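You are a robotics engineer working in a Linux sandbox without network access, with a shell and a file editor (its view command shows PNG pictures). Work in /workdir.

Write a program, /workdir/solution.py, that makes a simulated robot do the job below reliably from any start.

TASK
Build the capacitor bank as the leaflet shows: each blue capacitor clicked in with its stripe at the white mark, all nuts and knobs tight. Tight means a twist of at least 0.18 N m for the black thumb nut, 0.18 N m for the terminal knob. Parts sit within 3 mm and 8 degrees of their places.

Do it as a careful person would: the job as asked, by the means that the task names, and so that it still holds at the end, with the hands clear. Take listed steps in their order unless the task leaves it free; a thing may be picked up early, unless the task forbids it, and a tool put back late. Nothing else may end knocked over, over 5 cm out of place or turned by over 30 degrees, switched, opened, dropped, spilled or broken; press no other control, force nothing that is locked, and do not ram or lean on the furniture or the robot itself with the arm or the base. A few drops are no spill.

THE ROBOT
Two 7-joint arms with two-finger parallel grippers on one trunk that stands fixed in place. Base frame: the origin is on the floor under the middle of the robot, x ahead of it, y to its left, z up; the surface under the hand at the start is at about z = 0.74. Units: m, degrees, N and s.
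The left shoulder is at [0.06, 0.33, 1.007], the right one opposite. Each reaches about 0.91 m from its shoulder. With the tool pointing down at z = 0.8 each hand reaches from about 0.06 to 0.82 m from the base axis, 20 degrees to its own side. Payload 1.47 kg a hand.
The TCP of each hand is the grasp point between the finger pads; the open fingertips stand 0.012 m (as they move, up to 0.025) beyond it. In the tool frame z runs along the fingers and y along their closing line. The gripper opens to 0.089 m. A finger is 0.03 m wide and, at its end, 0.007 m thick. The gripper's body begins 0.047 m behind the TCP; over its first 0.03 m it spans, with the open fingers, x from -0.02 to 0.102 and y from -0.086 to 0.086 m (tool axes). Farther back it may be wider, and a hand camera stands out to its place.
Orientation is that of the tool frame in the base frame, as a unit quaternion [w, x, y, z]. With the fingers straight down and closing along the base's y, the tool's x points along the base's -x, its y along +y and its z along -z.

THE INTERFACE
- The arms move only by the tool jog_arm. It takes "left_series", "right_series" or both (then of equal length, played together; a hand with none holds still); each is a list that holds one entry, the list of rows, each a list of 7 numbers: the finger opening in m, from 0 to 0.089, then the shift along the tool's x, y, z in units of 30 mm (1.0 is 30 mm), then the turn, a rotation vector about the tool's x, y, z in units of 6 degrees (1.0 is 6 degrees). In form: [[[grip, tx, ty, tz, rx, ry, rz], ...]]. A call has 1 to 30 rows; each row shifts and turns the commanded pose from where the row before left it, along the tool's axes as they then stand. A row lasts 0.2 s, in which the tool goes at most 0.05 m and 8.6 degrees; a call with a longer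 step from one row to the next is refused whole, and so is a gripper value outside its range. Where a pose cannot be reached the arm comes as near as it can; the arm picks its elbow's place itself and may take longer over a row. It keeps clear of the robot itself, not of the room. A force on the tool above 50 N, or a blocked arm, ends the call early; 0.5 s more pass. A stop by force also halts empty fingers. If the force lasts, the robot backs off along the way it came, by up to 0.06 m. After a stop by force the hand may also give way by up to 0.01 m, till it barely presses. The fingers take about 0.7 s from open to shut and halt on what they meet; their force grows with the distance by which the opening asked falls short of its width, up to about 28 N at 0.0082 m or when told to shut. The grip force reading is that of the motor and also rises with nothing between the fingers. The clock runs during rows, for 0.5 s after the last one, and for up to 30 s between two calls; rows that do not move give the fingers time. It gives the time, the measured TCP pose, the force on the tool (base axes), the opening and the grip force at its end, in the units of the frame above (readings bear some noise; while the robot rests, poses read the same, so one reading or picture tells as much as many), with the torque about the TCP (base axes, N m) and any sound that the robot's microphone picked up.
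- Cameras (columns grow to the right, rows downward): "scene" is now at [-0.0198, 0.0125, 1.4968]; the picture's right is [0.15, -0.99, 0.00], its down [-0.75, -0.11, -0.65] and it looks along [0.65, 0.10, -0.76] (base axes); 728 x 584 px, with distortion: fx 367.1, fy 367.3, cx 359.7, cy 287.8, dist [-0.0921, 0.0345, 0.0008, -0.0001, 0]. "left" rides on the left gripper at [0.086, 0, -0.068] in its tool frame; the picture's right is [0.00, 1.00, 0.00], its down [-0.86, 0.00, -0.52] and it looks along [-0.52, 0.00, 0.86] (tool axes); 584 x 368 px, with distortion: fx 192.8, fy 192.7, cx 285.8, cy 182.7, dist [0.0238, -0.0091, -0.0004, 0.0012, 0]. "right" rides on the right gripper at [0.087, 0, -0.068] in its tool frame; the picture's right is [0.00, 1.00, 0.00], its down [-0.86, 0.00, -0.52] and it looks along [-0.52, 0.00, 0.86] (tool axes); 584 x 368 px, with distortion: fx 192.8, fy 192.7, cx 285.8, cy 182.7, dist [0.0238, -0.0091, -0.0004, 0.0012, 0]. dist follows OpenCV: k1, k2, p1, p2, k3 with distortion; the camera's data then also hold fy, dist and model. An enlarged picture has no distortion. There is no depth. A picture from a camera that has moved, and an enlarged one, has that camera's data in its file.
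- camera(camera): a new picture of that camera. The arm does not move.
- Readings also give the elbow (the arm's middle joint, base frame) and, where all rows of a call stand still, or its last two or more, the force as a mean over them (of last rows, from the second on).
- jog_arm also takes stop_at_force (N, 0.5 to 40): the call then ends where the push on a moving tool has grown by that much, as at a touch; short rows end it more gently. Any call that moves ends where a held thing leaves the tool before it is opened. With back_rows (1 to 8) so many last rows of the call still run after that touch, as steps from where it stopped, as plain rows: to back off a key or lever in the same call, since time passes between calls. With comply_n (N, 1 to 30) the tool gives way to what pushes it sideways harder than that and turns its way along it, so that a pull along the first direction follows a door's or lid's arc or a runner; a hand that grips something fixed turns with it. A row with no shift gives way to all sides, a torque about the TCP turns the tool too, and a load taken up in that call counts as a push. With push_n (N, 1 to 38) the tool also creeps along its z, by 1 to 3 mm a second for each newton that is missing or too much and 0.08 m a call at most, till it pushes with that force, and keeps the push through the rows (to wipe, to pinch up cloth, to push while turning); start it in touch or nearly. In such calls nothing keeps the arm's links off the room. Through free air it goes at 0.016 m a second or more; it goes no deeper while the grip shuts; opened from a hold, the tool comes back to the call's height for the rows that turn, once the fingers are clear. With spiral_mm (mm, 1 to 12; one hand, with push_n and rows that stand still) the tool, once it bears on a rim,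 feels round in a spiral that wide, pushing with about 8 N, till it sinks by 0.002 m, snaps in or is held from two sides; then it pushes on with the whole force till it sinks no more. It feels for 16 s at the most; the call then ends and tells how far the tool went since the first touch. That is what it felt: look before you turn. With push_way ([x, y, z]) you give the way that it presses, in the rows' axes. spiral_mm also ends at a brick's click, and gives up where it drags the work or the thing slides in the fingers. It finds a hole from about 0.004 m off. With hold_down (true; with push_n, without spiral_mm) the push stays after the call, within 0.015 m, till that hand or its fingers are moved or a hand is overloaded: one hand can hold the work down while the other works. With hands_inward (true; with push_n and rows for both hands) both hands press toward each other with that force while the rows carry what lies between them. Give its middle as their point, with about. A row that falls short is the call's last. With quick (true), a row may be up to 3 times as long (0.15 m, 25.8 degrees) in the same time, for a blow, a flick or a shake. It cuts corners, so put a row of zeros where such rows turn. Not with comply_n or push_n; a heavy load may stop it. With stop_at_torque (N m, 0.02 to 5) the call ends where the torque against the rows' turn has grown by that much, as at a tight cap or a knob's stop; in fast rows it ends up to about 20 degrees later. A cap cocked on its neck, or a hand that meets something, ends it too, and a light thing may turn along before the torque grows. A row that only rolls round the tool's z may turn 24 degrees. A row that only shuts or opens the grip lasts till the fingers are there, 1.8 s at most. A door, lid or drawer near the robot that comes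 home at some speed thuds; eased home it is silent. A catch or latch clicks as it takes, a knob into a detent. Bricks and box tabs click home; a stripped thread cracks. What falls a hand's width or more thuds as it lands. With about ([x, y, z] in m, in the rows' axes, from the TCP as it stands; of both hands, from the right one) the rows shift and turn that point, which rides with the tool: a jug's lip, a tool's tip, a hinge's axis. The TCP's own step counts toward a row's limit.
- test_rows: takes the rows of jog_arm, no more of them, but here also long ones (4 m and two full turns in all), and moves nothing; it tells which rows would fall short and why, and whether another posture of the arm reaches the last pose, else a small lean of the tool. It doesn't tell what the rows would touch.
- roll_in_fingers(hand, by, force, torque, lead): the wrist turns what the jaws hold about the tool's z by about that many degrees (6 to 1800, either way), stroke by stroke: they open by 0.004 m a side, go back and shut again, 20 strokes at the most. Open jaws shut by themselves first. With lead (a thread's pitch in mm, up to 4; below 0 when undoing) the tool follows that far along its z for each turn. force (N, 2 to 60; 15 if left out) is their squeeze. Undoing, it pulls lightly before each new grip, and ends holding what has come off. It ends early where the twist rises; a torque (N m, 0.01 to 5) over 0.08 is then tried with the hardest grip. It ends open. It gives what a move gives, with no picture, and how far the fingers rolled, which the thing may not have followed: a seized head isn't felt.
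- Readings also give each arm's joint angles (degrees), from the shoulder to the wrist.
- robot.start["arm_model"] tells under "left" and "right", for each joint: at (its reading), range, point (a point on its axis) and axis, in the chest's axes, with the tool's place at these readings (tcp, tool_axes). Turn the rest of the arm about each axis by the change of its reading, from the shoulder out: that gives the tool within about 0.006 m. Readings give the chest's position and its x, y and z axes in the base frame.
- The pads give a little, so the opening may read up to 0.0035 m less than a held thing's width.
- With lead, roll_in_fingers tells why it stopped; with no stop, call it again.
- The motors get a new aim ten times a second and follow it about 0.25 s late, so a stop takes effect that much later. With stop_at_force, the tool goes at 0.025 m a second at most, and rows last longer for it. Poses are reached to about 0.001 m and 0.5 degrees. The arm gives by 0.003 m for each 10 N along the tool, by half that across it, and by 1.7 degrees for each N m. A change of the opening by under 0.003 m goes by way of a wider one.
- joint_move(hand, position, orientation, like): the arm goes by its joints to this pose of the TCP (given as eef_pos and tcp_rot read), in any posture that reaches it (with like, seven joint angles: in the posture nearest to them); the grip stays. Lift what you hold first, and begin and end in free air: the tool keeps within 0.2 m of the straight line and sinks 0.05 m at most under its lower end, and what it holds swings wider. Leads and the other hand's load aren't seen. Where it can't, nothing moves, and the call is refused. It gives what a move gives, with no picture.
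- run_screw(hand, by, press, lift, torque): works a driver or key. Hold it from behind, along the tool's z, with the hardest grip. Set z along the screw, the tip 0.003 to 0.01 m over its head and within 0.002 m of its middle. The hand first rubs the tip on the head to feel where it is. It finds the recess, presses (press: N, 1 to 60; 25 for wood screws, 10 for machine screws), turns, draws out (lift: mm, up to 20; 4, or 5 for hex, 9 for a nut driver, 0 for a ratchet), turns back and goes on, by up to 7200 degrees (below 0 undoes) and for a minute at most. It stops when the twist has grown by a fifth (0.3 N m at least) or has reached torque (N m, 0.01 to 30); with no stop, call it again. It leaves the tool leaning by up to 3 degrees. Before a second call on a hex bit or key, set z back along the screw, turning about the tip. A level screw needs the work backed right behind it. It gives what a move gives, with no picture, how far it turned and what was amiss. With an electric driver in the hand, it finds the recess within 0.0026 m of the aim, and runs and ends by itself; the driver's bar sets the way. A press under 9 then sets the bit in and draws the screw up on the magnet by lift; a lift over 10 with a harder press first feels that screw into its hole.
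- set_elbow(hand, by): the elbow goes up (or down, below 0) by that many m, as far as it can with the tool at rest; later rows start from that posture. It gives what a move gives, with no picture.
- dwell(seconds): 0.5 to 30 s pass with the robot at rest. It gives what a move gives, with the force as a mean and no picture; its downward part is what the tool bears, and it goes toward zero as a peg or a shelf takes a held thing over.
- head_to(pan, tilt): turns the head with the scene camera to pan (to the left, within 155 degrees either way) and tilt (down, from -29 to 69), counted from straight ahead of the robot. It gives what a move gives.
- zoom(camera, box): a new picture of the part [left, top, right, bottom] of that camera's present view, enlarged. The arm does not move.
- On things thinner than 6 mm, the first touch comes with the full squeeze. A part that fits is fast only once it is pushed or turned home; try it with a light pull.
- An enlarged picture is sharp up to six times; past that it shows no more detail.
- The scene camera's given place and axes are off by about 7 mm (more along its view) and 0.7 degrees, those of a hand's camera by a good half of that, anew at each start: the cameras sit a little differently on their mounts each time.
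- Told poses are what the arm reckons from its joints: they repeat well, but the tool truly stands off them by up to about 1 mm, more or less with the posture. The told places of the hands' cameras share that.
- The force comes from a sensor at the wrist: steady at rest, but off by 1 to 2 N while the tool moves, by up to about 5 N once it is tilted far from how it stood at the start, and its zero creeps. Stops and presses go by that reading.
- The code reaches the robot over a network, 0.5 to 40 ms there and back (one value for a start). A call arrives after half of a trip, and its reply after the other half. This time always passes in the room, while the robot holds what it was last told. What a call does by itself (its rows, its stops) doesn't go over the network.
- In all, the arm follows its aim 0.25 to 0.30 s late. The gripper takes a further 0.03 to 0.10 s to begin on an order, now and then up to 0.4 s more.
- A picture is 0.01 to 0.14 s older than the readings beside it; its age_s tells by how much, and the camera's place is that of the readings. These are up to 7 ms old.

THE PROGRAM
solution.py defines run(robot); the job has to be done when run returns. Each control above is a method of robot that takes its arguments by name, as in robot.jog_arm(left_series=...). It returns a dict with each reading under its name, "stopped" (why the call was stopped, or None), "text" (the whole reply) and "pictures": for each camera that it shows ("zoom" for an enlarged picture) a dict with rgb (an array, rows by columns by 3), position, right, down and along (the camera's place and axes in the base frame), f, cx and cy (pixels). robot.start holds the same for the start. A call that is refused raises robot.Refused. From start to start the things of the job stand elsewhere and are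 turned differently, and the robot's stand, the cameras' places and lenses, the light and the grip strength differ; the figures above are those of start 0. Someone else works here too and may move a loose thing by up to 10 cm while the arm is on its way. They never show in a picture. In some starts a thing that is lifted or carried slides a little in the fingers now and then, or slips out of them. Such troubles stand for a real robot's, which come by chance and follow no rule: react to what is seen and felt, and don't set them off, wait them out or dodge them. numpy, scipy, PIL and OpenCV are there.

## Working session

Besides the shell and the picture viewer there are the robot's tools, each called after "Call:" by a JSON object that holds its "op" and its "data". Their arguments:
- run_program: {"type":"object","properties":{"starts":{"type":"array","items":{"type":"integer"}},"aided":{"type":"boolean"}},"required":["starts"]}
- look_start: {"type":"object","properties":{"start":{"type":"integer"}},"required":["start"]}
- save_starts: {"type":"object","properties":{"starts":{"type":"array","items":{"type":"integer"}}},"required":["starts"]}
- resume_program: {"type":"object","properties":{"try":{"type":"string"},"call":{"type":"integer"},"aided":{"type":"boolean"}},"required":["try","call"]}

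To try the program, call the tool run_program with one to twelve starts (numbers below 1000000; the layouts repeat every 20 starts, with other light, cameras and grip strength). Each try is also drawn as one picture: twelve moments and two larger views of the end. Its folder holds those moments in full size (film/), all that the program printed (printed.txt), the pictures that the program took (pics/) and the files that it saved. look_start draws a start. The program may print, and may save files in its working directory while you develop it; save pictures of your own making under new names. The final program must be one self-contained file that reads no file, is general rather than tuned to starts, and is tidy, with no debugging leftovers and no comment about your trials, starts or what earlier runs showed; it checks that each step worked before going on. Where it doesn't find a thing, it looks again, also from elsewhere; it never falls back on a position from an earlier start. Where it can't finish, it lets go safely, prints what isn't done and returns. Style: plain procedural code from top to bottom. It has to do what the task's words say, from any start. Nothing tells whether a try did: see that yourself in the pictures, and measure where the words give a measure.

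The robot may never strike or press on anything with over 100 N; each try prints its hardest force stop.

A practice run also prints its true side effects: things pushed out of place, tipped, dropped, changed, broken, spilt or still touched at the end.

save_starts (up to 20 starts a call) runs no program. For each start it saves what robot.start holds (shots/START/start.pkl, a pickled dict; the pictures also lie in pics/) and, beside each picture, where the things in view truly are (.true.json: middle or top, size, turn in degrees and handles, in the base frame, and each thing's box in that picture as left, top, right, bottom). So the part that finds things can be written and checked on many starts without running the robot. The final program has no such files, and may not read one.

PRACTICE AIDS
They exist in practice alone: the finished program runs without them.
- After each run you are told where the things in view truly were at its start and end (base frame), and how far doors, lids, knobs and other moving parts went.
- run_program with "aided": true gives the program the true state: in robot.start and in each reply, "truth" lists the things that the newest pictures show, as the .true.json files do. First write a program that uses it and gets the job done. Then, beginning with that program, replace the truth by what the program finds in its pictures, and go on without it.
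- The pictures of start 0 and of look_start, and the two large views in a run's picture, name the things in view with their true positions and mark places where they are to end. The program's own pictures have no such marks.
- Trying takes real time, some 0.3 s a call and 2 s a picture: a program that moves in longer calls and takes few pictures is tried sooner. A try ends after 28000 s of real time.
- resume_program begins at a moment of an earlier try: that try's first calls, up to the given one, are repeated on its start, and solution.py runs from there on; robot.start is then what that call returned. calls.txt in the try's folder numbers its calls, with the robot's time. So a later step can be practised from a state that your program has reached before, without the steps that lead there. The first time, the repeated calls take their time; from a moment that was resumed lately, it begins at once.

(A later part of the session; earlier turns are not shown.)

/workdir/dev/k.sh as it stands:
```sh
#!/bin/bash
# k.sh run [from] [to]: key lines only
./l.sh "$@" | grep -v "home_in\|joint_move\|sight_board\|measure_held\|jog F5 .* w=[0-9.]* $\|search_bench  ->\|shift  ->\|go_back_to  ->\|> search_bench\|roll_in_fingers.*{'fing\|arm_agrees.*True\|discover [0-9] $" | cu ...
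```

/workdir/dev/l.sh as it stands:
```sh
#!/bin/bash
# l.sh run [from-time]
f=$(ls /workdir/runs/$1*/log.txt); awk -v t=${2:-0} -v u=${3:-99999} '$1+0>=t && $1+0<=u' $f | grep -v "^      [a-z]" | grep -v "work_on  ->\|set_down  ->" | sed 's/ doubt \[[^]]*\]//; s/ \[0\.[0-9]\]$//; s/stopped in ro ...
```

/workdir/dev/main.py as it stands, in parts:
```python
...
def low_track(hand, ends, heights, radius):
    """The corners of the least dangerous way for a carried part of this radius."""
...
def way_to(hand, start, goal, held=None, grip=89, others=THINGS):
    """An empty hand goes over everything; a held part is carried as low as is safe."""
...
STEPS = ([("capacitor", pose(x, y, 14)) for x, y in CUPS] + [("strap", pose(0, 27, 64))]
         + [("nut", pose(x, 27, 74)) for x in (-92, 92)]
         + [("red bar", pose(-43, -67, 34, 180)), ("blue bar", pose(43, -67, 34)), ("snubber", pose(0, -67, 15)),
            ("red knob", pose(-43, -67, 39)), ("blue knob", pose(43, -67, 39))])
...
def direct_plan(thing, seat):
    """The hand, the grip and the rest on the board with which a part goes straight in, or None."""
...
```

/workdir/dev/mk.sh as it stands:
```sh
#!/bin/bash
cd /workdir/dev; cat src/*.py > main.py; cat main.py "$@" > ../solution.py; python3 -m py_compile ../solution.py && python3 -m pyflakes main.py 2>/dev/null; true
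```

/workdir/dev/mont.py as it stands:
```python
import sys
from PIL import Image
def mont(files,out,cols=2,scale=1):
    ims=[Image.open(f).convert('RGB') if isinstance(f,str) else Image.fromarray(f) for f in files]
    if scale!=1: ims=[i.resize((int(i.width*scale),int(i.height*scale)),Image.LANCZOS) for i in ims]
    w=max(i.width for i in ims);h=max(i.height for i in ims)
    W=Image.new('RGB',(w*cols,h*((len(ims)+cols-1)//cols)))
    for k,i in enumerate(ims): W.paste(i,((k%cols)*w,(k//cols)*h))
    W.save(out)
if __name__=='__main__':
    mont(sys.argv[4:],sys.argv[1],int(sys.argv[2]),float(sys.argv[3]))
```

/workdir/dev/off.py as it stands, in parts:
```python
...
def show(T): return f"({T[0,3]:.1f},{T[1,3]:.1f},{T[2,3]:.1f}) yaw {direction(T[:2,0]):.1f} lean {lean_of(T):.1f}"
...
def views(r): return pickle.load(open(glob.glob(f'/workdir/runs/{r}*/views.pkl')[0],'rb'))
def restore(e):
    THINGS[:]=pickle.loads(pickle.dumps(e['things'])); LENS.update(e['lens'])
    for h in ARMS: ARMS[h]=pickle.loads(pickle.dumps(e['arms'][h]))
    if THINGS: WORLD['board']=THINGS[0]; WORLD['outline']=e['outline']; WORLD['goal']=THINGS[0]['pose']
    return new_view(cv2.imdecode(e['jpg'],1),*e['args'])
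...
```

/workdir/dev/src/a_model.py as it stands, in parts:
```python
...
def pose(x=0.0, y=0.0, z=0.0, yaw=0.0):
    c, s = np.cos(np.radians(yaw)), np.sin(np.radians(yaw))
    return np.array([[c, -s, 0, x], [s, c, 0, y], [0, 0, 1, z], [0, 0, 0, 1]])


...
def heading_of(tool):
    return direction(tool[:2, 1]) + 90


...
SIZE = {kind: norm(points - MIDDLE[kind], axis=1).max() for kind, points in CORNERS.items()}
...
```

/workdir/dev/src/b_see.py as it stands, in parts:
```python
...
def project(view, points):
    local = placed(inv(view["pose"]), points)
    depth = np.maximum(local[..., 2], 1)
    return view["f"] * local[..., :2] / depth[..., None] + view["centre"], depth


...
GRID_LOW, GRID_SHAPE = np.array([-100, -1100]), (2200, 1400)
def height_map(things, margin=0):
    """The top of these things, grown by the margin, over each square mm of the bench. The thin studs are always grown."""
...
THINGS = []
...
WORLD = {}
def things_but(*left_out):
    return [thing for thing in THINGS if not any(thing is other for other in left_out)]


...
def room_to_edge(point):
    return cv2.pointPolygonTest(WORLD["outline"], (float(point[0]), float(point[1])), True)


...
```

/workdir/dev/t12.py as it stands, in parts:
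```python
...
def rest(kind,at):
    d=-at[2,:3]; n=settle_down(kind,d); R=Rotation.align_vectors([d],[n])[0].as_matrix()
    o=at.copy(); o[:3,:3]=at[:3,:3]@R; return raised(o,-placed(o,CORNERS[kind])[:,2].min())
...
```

```bash
cd /workdir/dev; cat > t_.py <<'E'
from off import *
V=views('029_start6')
restore(V[117-1]); k=[t for t in THINGS if t['kind']=='red knob'][0]; k['pose']=pose(730,-300,0,130)
p=direct_plan(k,STEPS[-2][1]); hand,g,rest=p
a,b=k['pose']@g,WORLD['board']['pose']@rest@g
H=height_map(things_but(k),9)
d=low_track(hand,(a[:2,3],b[:2,3]),H,min(SIZE['red knob']+12,60)); print(hand,d,show(WORLD['board']['pose']))
path=way_to(hand,a,b,{'kind':'red knob','grasp':inv(g),'width':26},others=things_but(k))
print(' '.join(f"({a[0,3]:.0f},{a[1,3]:.0f},{a[2,3]:.0f}|{heading_of(a):.0f})" for a in path))
im=cv2.applyColorMap(np.clip(H*2.5,0,255).astype(np.uint8),cv2.COLORMAP_VIRIDIS)
cv2.polylines(im,[(WORLD['outline']-GRID_LOW).astype(np.int32)],True,(255,255,255),2)
cv2.polylines(im,[(np.array([q[:2,3] for q in path])-GRID_LOW).astype(np.int32)],False,(0,0,255),2)
cv2.polylines(im,[(np.array([a[:2,3],*d,b[:2,3]])-GRID_LOW).astype(np.int32)],False,(0,255,255),2)
cv2.imwrite('/workdir/pics/a.png',im[500:1700,300:1200][::-1][::2,::2])
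E
python3 t_.py
```

```text
right [[ 620. -200.]] (568.3,1.3,0.0) yaw -172.8 lean 0.0
(730,-300,53|10) (702,-275,53|12) (675,-250,53|15) (648,-225,53|17) (620,-200,53|20) (618,-161,71|22) (615,-122,110|25) (613,-83,127|27) (610,-44,127|30) (608,-5,127|32) (605,34,127|35) (603,73,110|37) (603,73,101|37)
```

View /workdir/pics/a.png

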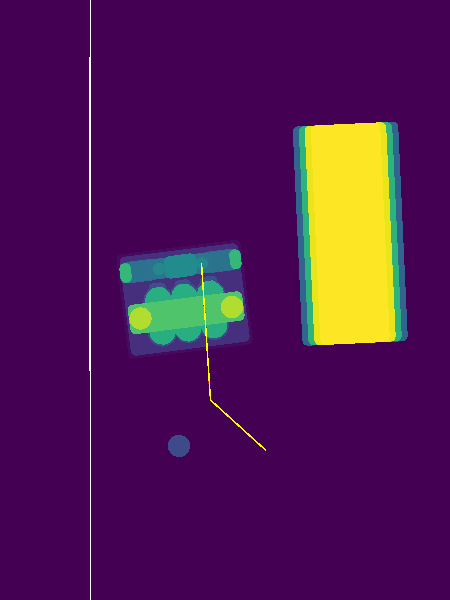

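```bash
cd /workdir/dev; ./mk.sh harness.py inject.py
```

```text
(no output)
```

Call:
{"op": "run_program", "data": {"starts": [5,6,9,12], "aided": true}}

```text
start 5: the program ran to its end; ended at 1730 s after 786 calls; force stops 0; side effects: none; picture: runs/031_start5/film.png
truly, at the start (base frame, m): link board middle [0.676, 0.046, 0.781], turned -90.0 degrees; hold-down strap middle [0.553, 0.319, 0.745], turned 91.0 degrees; sleeved bus bar middle [0.522, 0.107, 0.757], turned 95.0 degrees; sleeved bus bar middle [0.6, -0.119, 0.757], turned 12.0 degrees; snubber capacitor middle [0.635, -0.279, 0.757], turned -112.0 degrees; link capacitor middle [0.706, 0.238, 0.765], turned -127.0 degrees; link capacitor middle [0.755, 0.326, 0.765], turned 93.0 degrees; link capacitor middle [0.876, 0.393, 0.765], turned -89.0 degrees; link capacitor middle [0.626, 0.206, 0.765], turned 115.0 degrees; link capacitor middle [0.63, 0.303, 0.765], turned -15.0 degrees; link capacitor middle [0.795, 0.422, 0.765], turned 174.0 degrees; black thumb nut middle [0.75, -0.154, 0.748], turned 72.0 degrees; terminal knob middle [0.819, -0.213, 0.751], turned -100.0 degrees; black thumb nut middle [0.772, -0.237, 0.748], turned 107.0 degrees; terminal knob middle [0.527, -0.254, 0.751], turned 44.0 degrees
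truly, at the end (base frame, m): link board middle [0.623, 0.045, 0.781], turned -90.0 degrees; hold-down strap middle [0.649, 0.046, 0.809], turned 90.0 degrees; sleeved bus bar middle [0.555, 0.117, 0.791], turned 91.0 degrees; sleeved bus bar middle [0.555, -0.028, 0.791], turned -90.0 degrees; snubber capacitor middle [0.555, 0.044, 0.772], turned -90.0 degrees; link capacitor middle [0.68, -0.006, 0.779], turned -89.0 degrees; link capacitor middle [0.618, 0.045, 0.779], turned -90.0 degrees; link capacitor middle [0.68, 0.098, 0.779], turned -89.0 degrees; link capacitor middle [0.618, -0.007, 0.779], turned -90.0 degrees; link capacitor middle [0.68, 0.046, 0.779], turned -89.0 degrees; link capacitor middle [0.618, 0.097, 0.779], turned -88.0 degrees; black thumb nut middle [0.65, -0.047, 0.822], turned 152.0 degrees; terminal knob middle [0.555, 0.088, 0.791], turned -103.0 degrees; black thumb nut middle [0.649, 0.137, 0.822], turned 116.0 degrees; terminal knob middle [0.555, 0.002, 0.791], turned 53.0 degrees
Setback: the capacitor slipped out
Setback: the capacitor slipped out
Setback: the fingers did not get the capacitor
Setback: the strap slipped out
Setback: the fingers did not get the strap
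Setback: the nut slipped out
Setback: the nut slipped out
Setback: the nut slipped out
Setback: the nut slipped out
Setback: the snubber slipped out
The capacitor bank is built.
sim 1729.9 pics 185

start 6: the program ran to its end; ended at 1522 s after 636 calls; force stops 0; side effects: none; picture: runs/031_start6/film.png
truly, at the start (base frame, m): link board middle [0.637, 0.0, 0.781], turned -173.0 degrees; hold-down strap middle [0.455, 0.029, 0.745], turned -87.0 degrees; sleeved bus bar middle [0.478, 0.195, 0.757], turned -138.0 degrees; sleeved bus bar middle [0.463, -0.253, 0.757], turned 177.0 degrees; snubber capacitor middle [0.628, -0.231, 0.757], turned 101.0 degrees; link capacitor middle [0.67, 0.274, 0.765], turned 19.0 degrees; link capacitor middle [0.738, 0.367, 0.765], turned 42.0 degrees; link capacitor middle [0.674, 0.462, 0.765], turned -43.0 degrees; link capacitor middle [0.701, 0.198, 0.765], turned 24.0 degrees; link capacitor middle [0.521, 0.32, 0.765], turned 113.0 degrees; link capacitor middle [0.616, 0.366, 0.765], turned 113.0 degrees; black thumb nut middle [0.69, -0.197, 0.748], turned 95.0 degrees; terminal knob middle [0.808, -0.338, 0.751], turned -178.0 degrees; black thumb nut middle [0.87, -0.185, 0.748], turned 65.0 degrees; terminal knob middle [0.558, -0.291, 0.751], turned -171.0 degrees
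truly, at the end (base frame, m): link board middle [0.568, -0.001, 0.781], turned -173.0 degrees; hold-down strap middle [0.571, -0.027, 0.809], turned -173.0 degrees; sleeved bus bar middle [0.631, 0.075, 0.791], turned 7.0 degrees; sleeved bus bar middle [0.487, 0.057, 0.791], turned -172.0 degrees; snubber capacitor middle [0.558, 0.066, 0.772], turned -172.0 degrees; link capacitor middle [0.575, -0.058, 0.779], turned -173.0 degrees; link capacitor middle [0.567, 0.004, 0.779], turned -172.0 degrees; link capacitor middle [0.619, 0.01, 0.779], turned -172.0 degrees; link capacitor middle [0.523, -0.064, 0.779], turned -173.0 degrees; link capacitor middle [0.626, -0.051, 0.779], turned -172.0 degrees; link capacitor middle [0.515, -0.003, 0.779], turned -172.0 degrees; black thumb nut middle [0.662, -0.015, 0.822], turned 82.0 degrees; terminal knob middle [0.602, 0.072, 0.791], turned -114.0 degrees; black thumb nut middle [0.48, -0.038, 0.822], turned 46.0 degrees; terminal knob middle [0.516, 0.061, 0.791], turned 97.0 degrees
Setback: the fingers did not get the capacitor
Setback: the red bar slipped out
Setback: the snubber slipped out
Setback: the red knob slipped out
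Setback: the blue knob slipped out
The capacitor bank is built.
sim 1522.3 pics 153

start 9: the program ran to its end; ended at 2297 s after 1287 calls; force stops 0; side effects: none; picture: runs/031_start9/film.png
truly, at the start (base frame, m): link board middle [0.597, -0.133, 0.781], turned -96.0 degrees; hold-down strap middle [0.397, 0.016, 0.745], turned 100.0 degrees; sleeved bus bar middle [0.535, 0.279, 0.757], turned -128.0 degrees; sleeved bus bar middle [0.411, -0.287, 0.757], turned -80.0 degrees; snubber capacitor middle [0.493, -0.35, 0.757], turned -112.0 degrees; link capacitor middle [0.635, 0.072, 0.765], turned 173.0 degrees; link capacitor middle [0.704, 0.15, 0.765], turned -113.0 degrees; link capacitor middle [0.737, 0.252, 0.765], turned 34.0 degrees; link capacitor middle [0.563, 0.082, 0.765], turned 20.0 degrees; link capacitor middle [0.5, 0.093, 0.765], turned -1.0 degrees; link capacitor middle [0.378, 0.187, 0.765], turned 92.0 degrees; black thumb nut middle [0.613, -0.347, 0.748], turned 148.0 degrees; terminal knob middle [0.822, -0.457, 0.751], turned 37.0 degrees; black thumb nut middle [0.552, -0.48, 0.748], turned 74.0 degrees; terminal knob middle [0.563, -0.427, 0.751], turned 174.0 degrees
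truly, at the end (base frame, m): link board middle [0.598, -0.133, 0.781], turned -96.0 degrees; hold-down strap middle [0.623, -0.136, 0.809], turned 84.0 degrees; sleeved bus bar middle [0.538, -0.054, 0.791], turned 84.0 degrees; sleeved bus bar middle [0.523, -0.199, 0.791], turned -96.0 degrees; snubber capacitor middle [0.53, -0.126, 0.772], turned -96.0 degrees; link capacitor middle [0.654, -0.139, 0.779], turned -96.0 degrees; link capacitor middle [0.598, -0.081, 0.779], turned -95.0 degrees; link capacitor middle [0.66, -0.088, 0.779], turned -96.0 degrees; link capacitor middle [0.649, -0.191, 0.779], turned -96.0 degrees; link capacitor middle [0.587, -0.184, 0.779], turned -96.0 degrees; link capacitor middle [0.593, -0.133, 0.779], turned -96.0 degrees; black thumb nut middle [0.633, -0.044, 0.822], turned 159.0 degrees; terminal knob middle [0.535, -0.083, 0.791], turned 56.0 degrees; black thumb nut middle [0.614, -0.227, 0.822], turned 88.0 degrees; terminal knob middle [0.49, -0.79, 0.748], turned -104.0 degrees
Setback: the snubber slipped out
Setback: the snubber slipped out
Setback: the blue knob slipped out
given up
sim 2296.6 pics 432

start 12: the program ran to its end; ended at 1571 s after 610 calls; force stops 0; side effects: none; picture: runs/031_start12/film.png
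truly, at the start (base frame, m): link board middle [0.649, -0.008, 0.781], turned -93.0 degrees; hold-down strap middle [0.49, 0.042, 0.745], turned -88.0 degrees; sleeved bus bar middle [0.603, 0.198, 0.757], turned 80.0 degrees; sleeved bus bar middle [0.578, -0.392, 0.757], turned 36.0 degrees; snubber capacitor middle [0.525, -0.241, 0.757], turned 71.0 degrees; link capacitor middle [0.793, 0.13, 0.765], turned 91.0 degrees; link capacitor middle [0.763, 0.216, 0.765], turned -114.0 degrees; link capacitor middle [0.701, 0.372, 0.765], turned -168.0 degrees; link capacitor middle [0.677, 0.162, 0.765], turned -126.0 degrees; link capacitor middle [0.543, 0.192, 0.765], turned 87.0 degrees; link capacitor middle [0.561, 0.311, 0.765], turned -169.0 degrees; black thumb nut middle [0.819, -0.201, 0.748], turned -122.0 degrees; terminal knob middle [0.87, -0.283, 0.751], turned 146.0 degrees; black thumb nut middle [0.653, -0.229, 0.748], turned -46.0 degrees; terminal knob middle [0.595, -0.267, 0.751], turned 60.0 degrees
truly, at the end (base frame, m): link board middle [0.573, -0.01, 0.781], turned -93.0 degrees; hold-down strap middle [0.599, -0.012, 0.809], turned -93.0 degrees; sleeved bus bar middle [0.509, 0.066, 0.791], turned 87.0 degrees; sleeved bus bar middle [0.5, -0.078, 0.791], turned -94.0 degrees; snubber capacitor middle [0.504, -0.007, 0.772], turned -93.0 degrees; link capacitor middle [0.57, 0.042, 0.779], turned -93.0 degrees; link capacitor middle [0.632, 0.039, 0.779], turned -92.0 degrees; link capacitor middle [0.629, -0.013, 0.779], turned -91.0 degrees; link capacitor middle [0.565, -0.062, 0.779], turned -94.0 degrees; link capacitor middle [0.627, -0.065, 0.779], turned -94.0 degrees; link capacitor middle [0.568, -0.01, 0.779], turned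 -91.0 degrees; black thumb nut middle [0.593, -0.103, 0.822], turned -11.0 degrees; terminal knob middle [0.507, 0.037, 0.791], turned 166.0 degrees; black thumb nut middle [0.604, 0.08, 0.822], turned -34.0 degrees; terminal knob middle [0.502, -0.049, 0.791], turned 45.0 degrees
Setback: the capacitor slipped out
Setback: the capacitor slipped out
Setback: the nut slipped out
Setback: the blue bar slipped out
Setback: the red knob slipped out
Setback: the red knob slipped out
The capacitor bank is built.
sim 1570.5 pics 148
```

```bash
cd /workdir/dev; ./k.sh 031_start9 | grep -n "INJECTED\|SETBACK"; ./k.sh 031_start9 1050 1500 | tail -40; echo; ./k.sh 031_start5 | grep -B6 -A3 "did not get"; echo;  ./k.sh 031_start6 | grep -B6 -A3 "did not get"
```

```text
101:  818.9 # 88 INJECTED DROP snubber at (531.8,-126.8,90.2|83.8,179.8) over board True
102:  818.9 # 88 SETBACK the snubber slipped out
110:  848.1 # 93 INJECTED DROP snubber at (462.8,-113.4,63.7|-33.5,142.8) over board False
111:  848.1 # 93 SETBACK the snubber slipped out
155: 1194.5 #121 INJECTED DROP blue knob at (526.4,-168.6,101.5|13.9,179.5) over board True
156: 1194.5 #121 SETBACK the blue knob slipped out
 1082.9 #116 measure_seated right red knob(535.6,-84,39|-36,0) -> [-0.75, 0.53, 3.65, 0.33, -0.51, 0.0] best 0.79
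 1145.0 #117 measure_seated right red knob(535.6,-84,39|-36,0) -> [-0.81, 0.58, 1.39, 0.24, -0.46, 0.0] best 0.78
 1182.2 #119 measure_seated right red knob(535.4,-83.5,39|-36.1,0) -> [0.01, -0.22, 1.49, -0.05, 0.37, 0.0] best 0.72
 1182.2 #119 > work_on blue knob (43,-67,39|0,0)
 1185.5 #121 inspect right blue knob(563.3,-427.1,0|22.5,0) -12.58 -> True  TRUTH d=[0.3, -0.1, 0.4] dyaw=-151.5 tilt=0 share 0.69
 1190.8 #121 take right blue knob(563.3,-427.1,0|22.5,0) (0,0,32.4|-40,180) 26 14 -> None w=25.3
 1194.5 #121 INJECTED DROP blue knob at (526.4,-168.6,101.5|13.9,179.5) over board True
 1194.5 #121 SETBACK the blue knob slipped out
 1216.9 #125 survey  -> None {'blue knob': 1}
 1252.0 #133 > work_on blue knob (43,-67,39|0,0)
 1259.7 #134 survey  -> None {'blue knob': 1}
 1349.0 #160 > work_on blue knob (43,-67,39|0,0)
 1354.6 #161 survey  -> None {'blue knob': 1}
 1442.2 #187 > work_on blue knob (43,-67,39|0,0)
 1448.5 #188 survey  -> None {'blue knob': 1}

  267.1 # 38 take left capacitor(709.4,253.9,22.1|146.4,95.5) (-13.5,-0.1,19.1|-179.4,70) 35 16 -> None w=34.7
  267.1 # 38 > set_down left (700,250,30.9|-20,160)
  271.0 # 38    jog F3 at (700.3,249.9,35.6|-19.9,160.2) F=[0.7, 0.4, 0.4] w=34.7 touch
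  273.2 # 38    jog_arm {'push_n': 3} at (700.3,249.9,35.6|-19.9,160.2) F=[0.5, 0.3, 3.0] w=34.7 
  276.0 # 38 > work_on capacitor (0,-4,14|0,0)
  280.1 # 40 inspect left capacitor(755.6,324.3,0|92.2,0) 90.04 -> True  TRUTH d=[0.6, -1.7, 0.1] dyaw=-0.8 tilt=0 share 0.48
  288.8 # 40 SETBACK the fingers did not get the capacitor
  295.9 # 41 discover 1 capacitor(667.1,339.6,0|103.5,0) TRUTH d=[1.1, -4.4, 0.0] dyaw=12.5 tilt=0
  295.9 # 41 survey  -> None {} [1.0]
  295.9 # 41 > work_on capacitor (0,-4,14|0,0)
--
  572.3 # 90 SETBACK the strap slipped out
  581.4 # 92 discover 2 strap(593.6,21.9,111.1|42.2,96.7) TRUTH d=[-38.9, -29.8, 41.6] dyaw=-48.8 tilt=0
  581.4 # 92 > work_on strap (0,27,64|0,0)
  592.9 # 96 measure_anyhow left strap(635.1,45.7,65.9|-89.3,9.4) view -> True colour 0.96
  592.9 # 96 inspect left strap(635.1,45.7,65.9|-89.3,9.4) None -> True  TRUTH d=[0.3, -1.3, 1.9] dyaw=179.7 tilt=0 share 0.46
  592.9 # 96 > shift strap(635.1,45.7,65.9|-89.3,9.4) (0,27,64|0,0)
  605.5 # 96 SETBACK the fingers did not get the strap
  614.5 # 98 discover 2 strap(677.7,20.3,111.4|145.5,93.5) TRUTH d=[32.3, -20.2, 42.1] dyaw=55.5 tilt=0
  614.5 # 98 board_goal 2 -> (622.8,43.7,0|-89.6,0) 
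  614.5 # 98 > work_on strap (0,27,64|0,0)

  241.3 # 36 take left capacitor(615.9,366,0|112.5,0) (0,0,36.3|180,180) 35 14 -> None w=34.8
  249.0 # 38    jog F17 at (515.9,-2.2,50|6.9,179.9) F=[-2.5, 0.2, 0.5] w=34.8  {'heard': 'snap'}
  249.0 # 38 put_in left (52,-4,14|0,0) -> None under 13.6
  252.5 # 40 measure_seated left capacitor(516.7,-2.1,14|-172.8,0) -> [-0.86, 0.07, 0.93, -0.07, 0.71, 0.0] best 0.68
  252.5 # 40 > work_on capacitor (0,-4,14|0,0)
  257.9 # 42 inspect left capacitor(738.4,367.4,0|42.1,0) 217.25 -> True  TRUTH d=[0.5, 0.4, 0.1] dyaw=0.1 tilt=0 share 0.55
  266.5 # 42 SETBACK the fingers did not get the capacitor
  273.3 # 43 discover 1 capacitor(652,406.1,0|48.3,0) TRUTH d=[0, 0.1, 0.0] dyaw=5.3 tilt=0
  273.3 # 43 > work_on capacitor (0,-4,14|0,0)
  278.4 # 45 inspect left capacitor(652.9,406.7,0|42.8,0) 228.33 -> True  TRUTH d=[0.9, 0.7, 0.1] dyaw=-0.2 tilt=0 share 0.63
```

View /workdir/runs/031_start9/film.png

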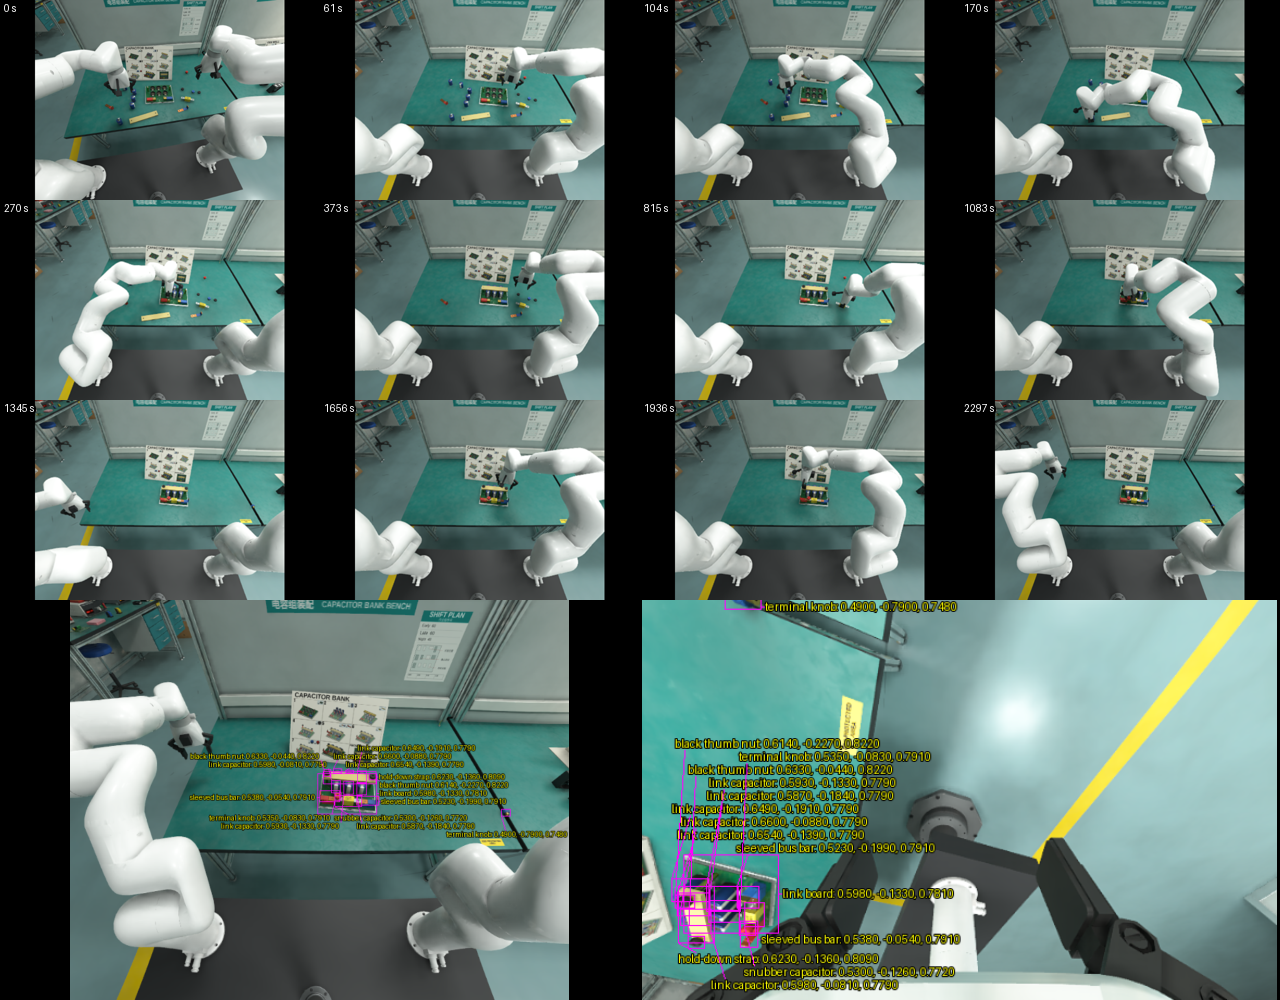

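```bash
cd /workdir/dev; cat > t_.py <<'E'
from off import *
V=views('031_start9')
v=restore(V[125-1]); print(V[124]['tag'],WORLD['outline'].round().tolist())
im=np.clip(v['rgb'],0,255).astype(np.uint8).copy()
o=np.c_[WORLD['outline'],np.zeros(len(WORLD['outline']))]
cv2.polylines(im,[project(v,o)[0].astype(np.int32)],True,(255,0,255),1)
p=project(v,[(490,-790,8)])[0][0]; cv2.circle(im,tuple(p.astype(int)),25,(255,0,0),1)
print(room_to_edge((490,-790)), im.shape)
cv2.imwrite('/workdir/pics/a.png',im[...,::-1])
E
python3 t_.py; ./l.sh 031_start5 590 680 | cut -c1-170
```

```text
survey [[1155.0, 569.0], [1155.0, 262.0], [1153.0, -553.0], [1152.0, -778.0], [1149.0, -781.0], [1119.0, -781.0], [1020.0, -781.0], [778.0, -780.0], [673.0, -779.0], [607.0, -779.0], [476.0, -774.0], [472.0, -774.0], [465.0, -770.0], [443.0, -747.0], [402.0, -703.0], [385.0, -682.0], [384.0, -680.0], [380.0, -675.0], [333.0, -510.0], [331.0, -475.0], [331.0, -463.0], [331.0, 161.0], [331.0, 446.0], [332.0, 528.0], [339.0, 574.0], [345.0, 577.0], [361.0, 577.0], [482.0, 578.0], [569.0, 578.0], [816.0, 579.0], [1035.0, 579.0], [1129.0, 579.0], [1155.0, 577.0]]
-15.455468075249527 (581, 1424, 3)
  592.9 # 95    joint_move left drift 20 -> 6 [31.1, 38.6, -6.1, 68.2, 3.9, 73.4, 148.1]
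  592.9 # 96 measure_anyhow left strap(635.1,45.7,65.9|-89.3,9.4) view -> True colour 0.96
  592.9 # 96 inspect left strap(635.1,45.7,65.9|-89.3,9.4) None -> True  TRUTH d=[0.3, -1.3, 1.9] dyaw=179.7 tilt=0 share 0.46
  592.9 # 96 > shift strap(635.1,45.7,65.9|-89.3,9.4) (0,27,64|0,0)
  592.9 # 96 arm_agrees left [(630.7,45.8,152.5|-89.3,170.6),(630.7,45.8,92.5|-89.3,170.6),(675,225,86.9|-20,180),(675,225,26.9|-20,180)] -> True 
  600.8 # 96    joint_move left drift 30 -> 13 [17.1, 32.7, 13.1, 93.1, -15.4, 47.3, -52.1]
  602.5 # 96    jog F5 at (630.7,45.6,92.9|-89.4,170.4) F=[0.1, 0.2, 1.0] w=55.4 
  605.5 # 96 SETBACK the fingers did not get the strap
  606.4 # 96 > search_bench False
  609.6 # 96    joint_move left drift 26 -> 9 [20.2, 37.5, 9.1, 77.6, -5.9, 65.4, -116.5]
  609.6 # 97 sight_board view False -> True (622.9,44.2,0|-89.5,0)share 0.42
  609.6 # 97 sight_board view True -> True (622.9,44.2,0|-89.5,0)share 0.42
  609.6 # 97 discover 1 
  614.5 # 98 sight_board view True -> True (622.8,43.7,0|-89.6,0)share 0.50
  614.5 # 98 discover 2 strap(677.7,20.3,111.4|145.5,93.5) TRUTH d=[32.3, -20.2, 42.1] dyaw=55.5 tilt=0
  614.5 # 98 search_bench  -> None
  614.5 # 98 board_goal 2 -> (622.8,43.7,0|-89.6,0) 
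  614.5 # 98 > work_on strap (0,27,64|0,0)
  616.6 # 99 sight_board view False -> True (622.1,44,0|-89.7,0)share 0.57
  622.1 #100    joint_move left drift 19 -> 9 [26.8, 42.8, -8.6, 55.5, 24.4, 73.8, 112.9]
  631.2 #101    joint_move left drift 23 -> 8 [21.2, 42.4, 8.2, 61.2, -5.6, 76.8, -108.5]
  631.2 #102 measure_anyhow left strap(648.9,42.5,65.4|90.5,4.5) view -> True colour 0.96
  631.2 #102 inspect left strap(648.9,42.5,65.4|90.5,4.5) None -> True  TRUTH d=[0.3, -1.5, 1.4] dyaw=0.5 tilt=0 share 0.49
  635.2 #102    jog F5 at (651,42.5,91.7|-89.6,175.5) F=[0, -0.4, 0.8] w=47.9 
  636.7 #102 take left strap(648.9,42.5,65.4|90.5,4.5) (0,0,25.9|180,180) 40 8 -> None w=40.3
  637.9 #103 measure_held left 2 -> True [1.2, -0.1, 26, 0.4, -0, -179.8]best 0.57 TRUTH d=[-0.3, -3.1, 1.6] dyaw=0.2 tilt=4
  637.9 #104 sight_board view -> True (622.7,43.6,0|-89.4,0)share 0.71
  641.0 #104    home_in off [-0.38, 0.33] miss [-0.08, 0.03, -0.81]
  643.3 #104    jog F5 at (649.5,44.2,92.8|-89.5,180) F=[1.4, -3.8, -0.8] w=40.3 touch
  645.4 #104    jog_arm {'push_n': 5} at (649.7,44.1,92.3|-89.4,179.7) F=[-0.4, -2.9, 3.3] w=40.3 
  645.4 #104 put_in left (0,27,64|180,0) -> None under 66.3
  650.4 #105 sight_board view -> True (622.9,43.9,0|-89.4,0)share 0.58
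  650.4 #106 measure_seated left strap(649.9,44.2,64|90.6,0) -> [0.58, 0.49, 1.31, -0.14, -0, -0.08] best 0.67
  650.4 #106 > work_on nut (-92,27,74|0,0)
  656.8 #106    joint_move left drift 43 -> 15 [-54.9, -12.7, -13.9, 121.2, -3.2, 71.1, 2.5]
  657.8 #106    joint_move left drift 15 -> 4 [-66.3, -12.4, -3.6, 121.2, -0.8, 71, 0.4]
  663.5 #106    joint_move right drift 31 -> 11 [13.6, 50.7, 11.3, 57.9, -9.2, 72.2, 73.5]
  663.5 #107 sight_board view False -> True (622.1,43.6,0|-89.5,0)share 0.71
  663.5 #108 inspect right nut(748.2,-153.8,0|145.8,0) None -> True  TRUTH d=[-1.8, 0.2, 0.0] dyaw=73.8 tilt=0 share 0.82
  663.5 #108 > shift nut(748.2,-153.8,0|145.8,0) (-92,27,74|0,0)
  663.5 #108 arm_agrees right [(747.9,-157,88.6|-94.2,170),(747.9,-157,28.6|-94.2,170),(525,-175,88.6|-60,170),(525,-175,28.6|-60,170)] -> True 
  668.9 #108    jog F5 at (747.5,-157.6,28.4|-94.2,170.1) F=[0.2, 1, 0.5] w=42.2 
  669.8 #108 take right nut(748.2,-153.8,0|145.8,0) (-1.6,2.8,28.6|120,170) 26 16 -> None w=25.1
  669.8 #108 > set_down right (525,-175,28.6|-60,170)
  671.7 #108 INJECTED DROP nut at (710.3,-159.5,48.9|-88.5,170.1) over board False
  671.7 #108 SETBACK the nut slipped out
  673.6 #108 > search_bench False
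  677.0 #109 sight_board view False -> True (621.6,44.2,0|-89.6,0)share 0.53
  677.0 #109 discover 1 nut(751.7,-188.1,19.1|-76.5,162.8) TRUTH d=[0.5, 1.9, 3.5] dyaw=-12.5 tilt=180
  677.0 #109 search_bench  -> None
  677.0 #109 > work_on nut (-92,27,74|0,0)
  679.4 #109    joint_move right drift 15 -> 6 [6.6, 37.2, 6.3, 79.6, -4.4, 63.6, -1.1]
  679.4 #110 sight_board view False -> True (620.2,44,0|-89.3,0)share 0.69
```

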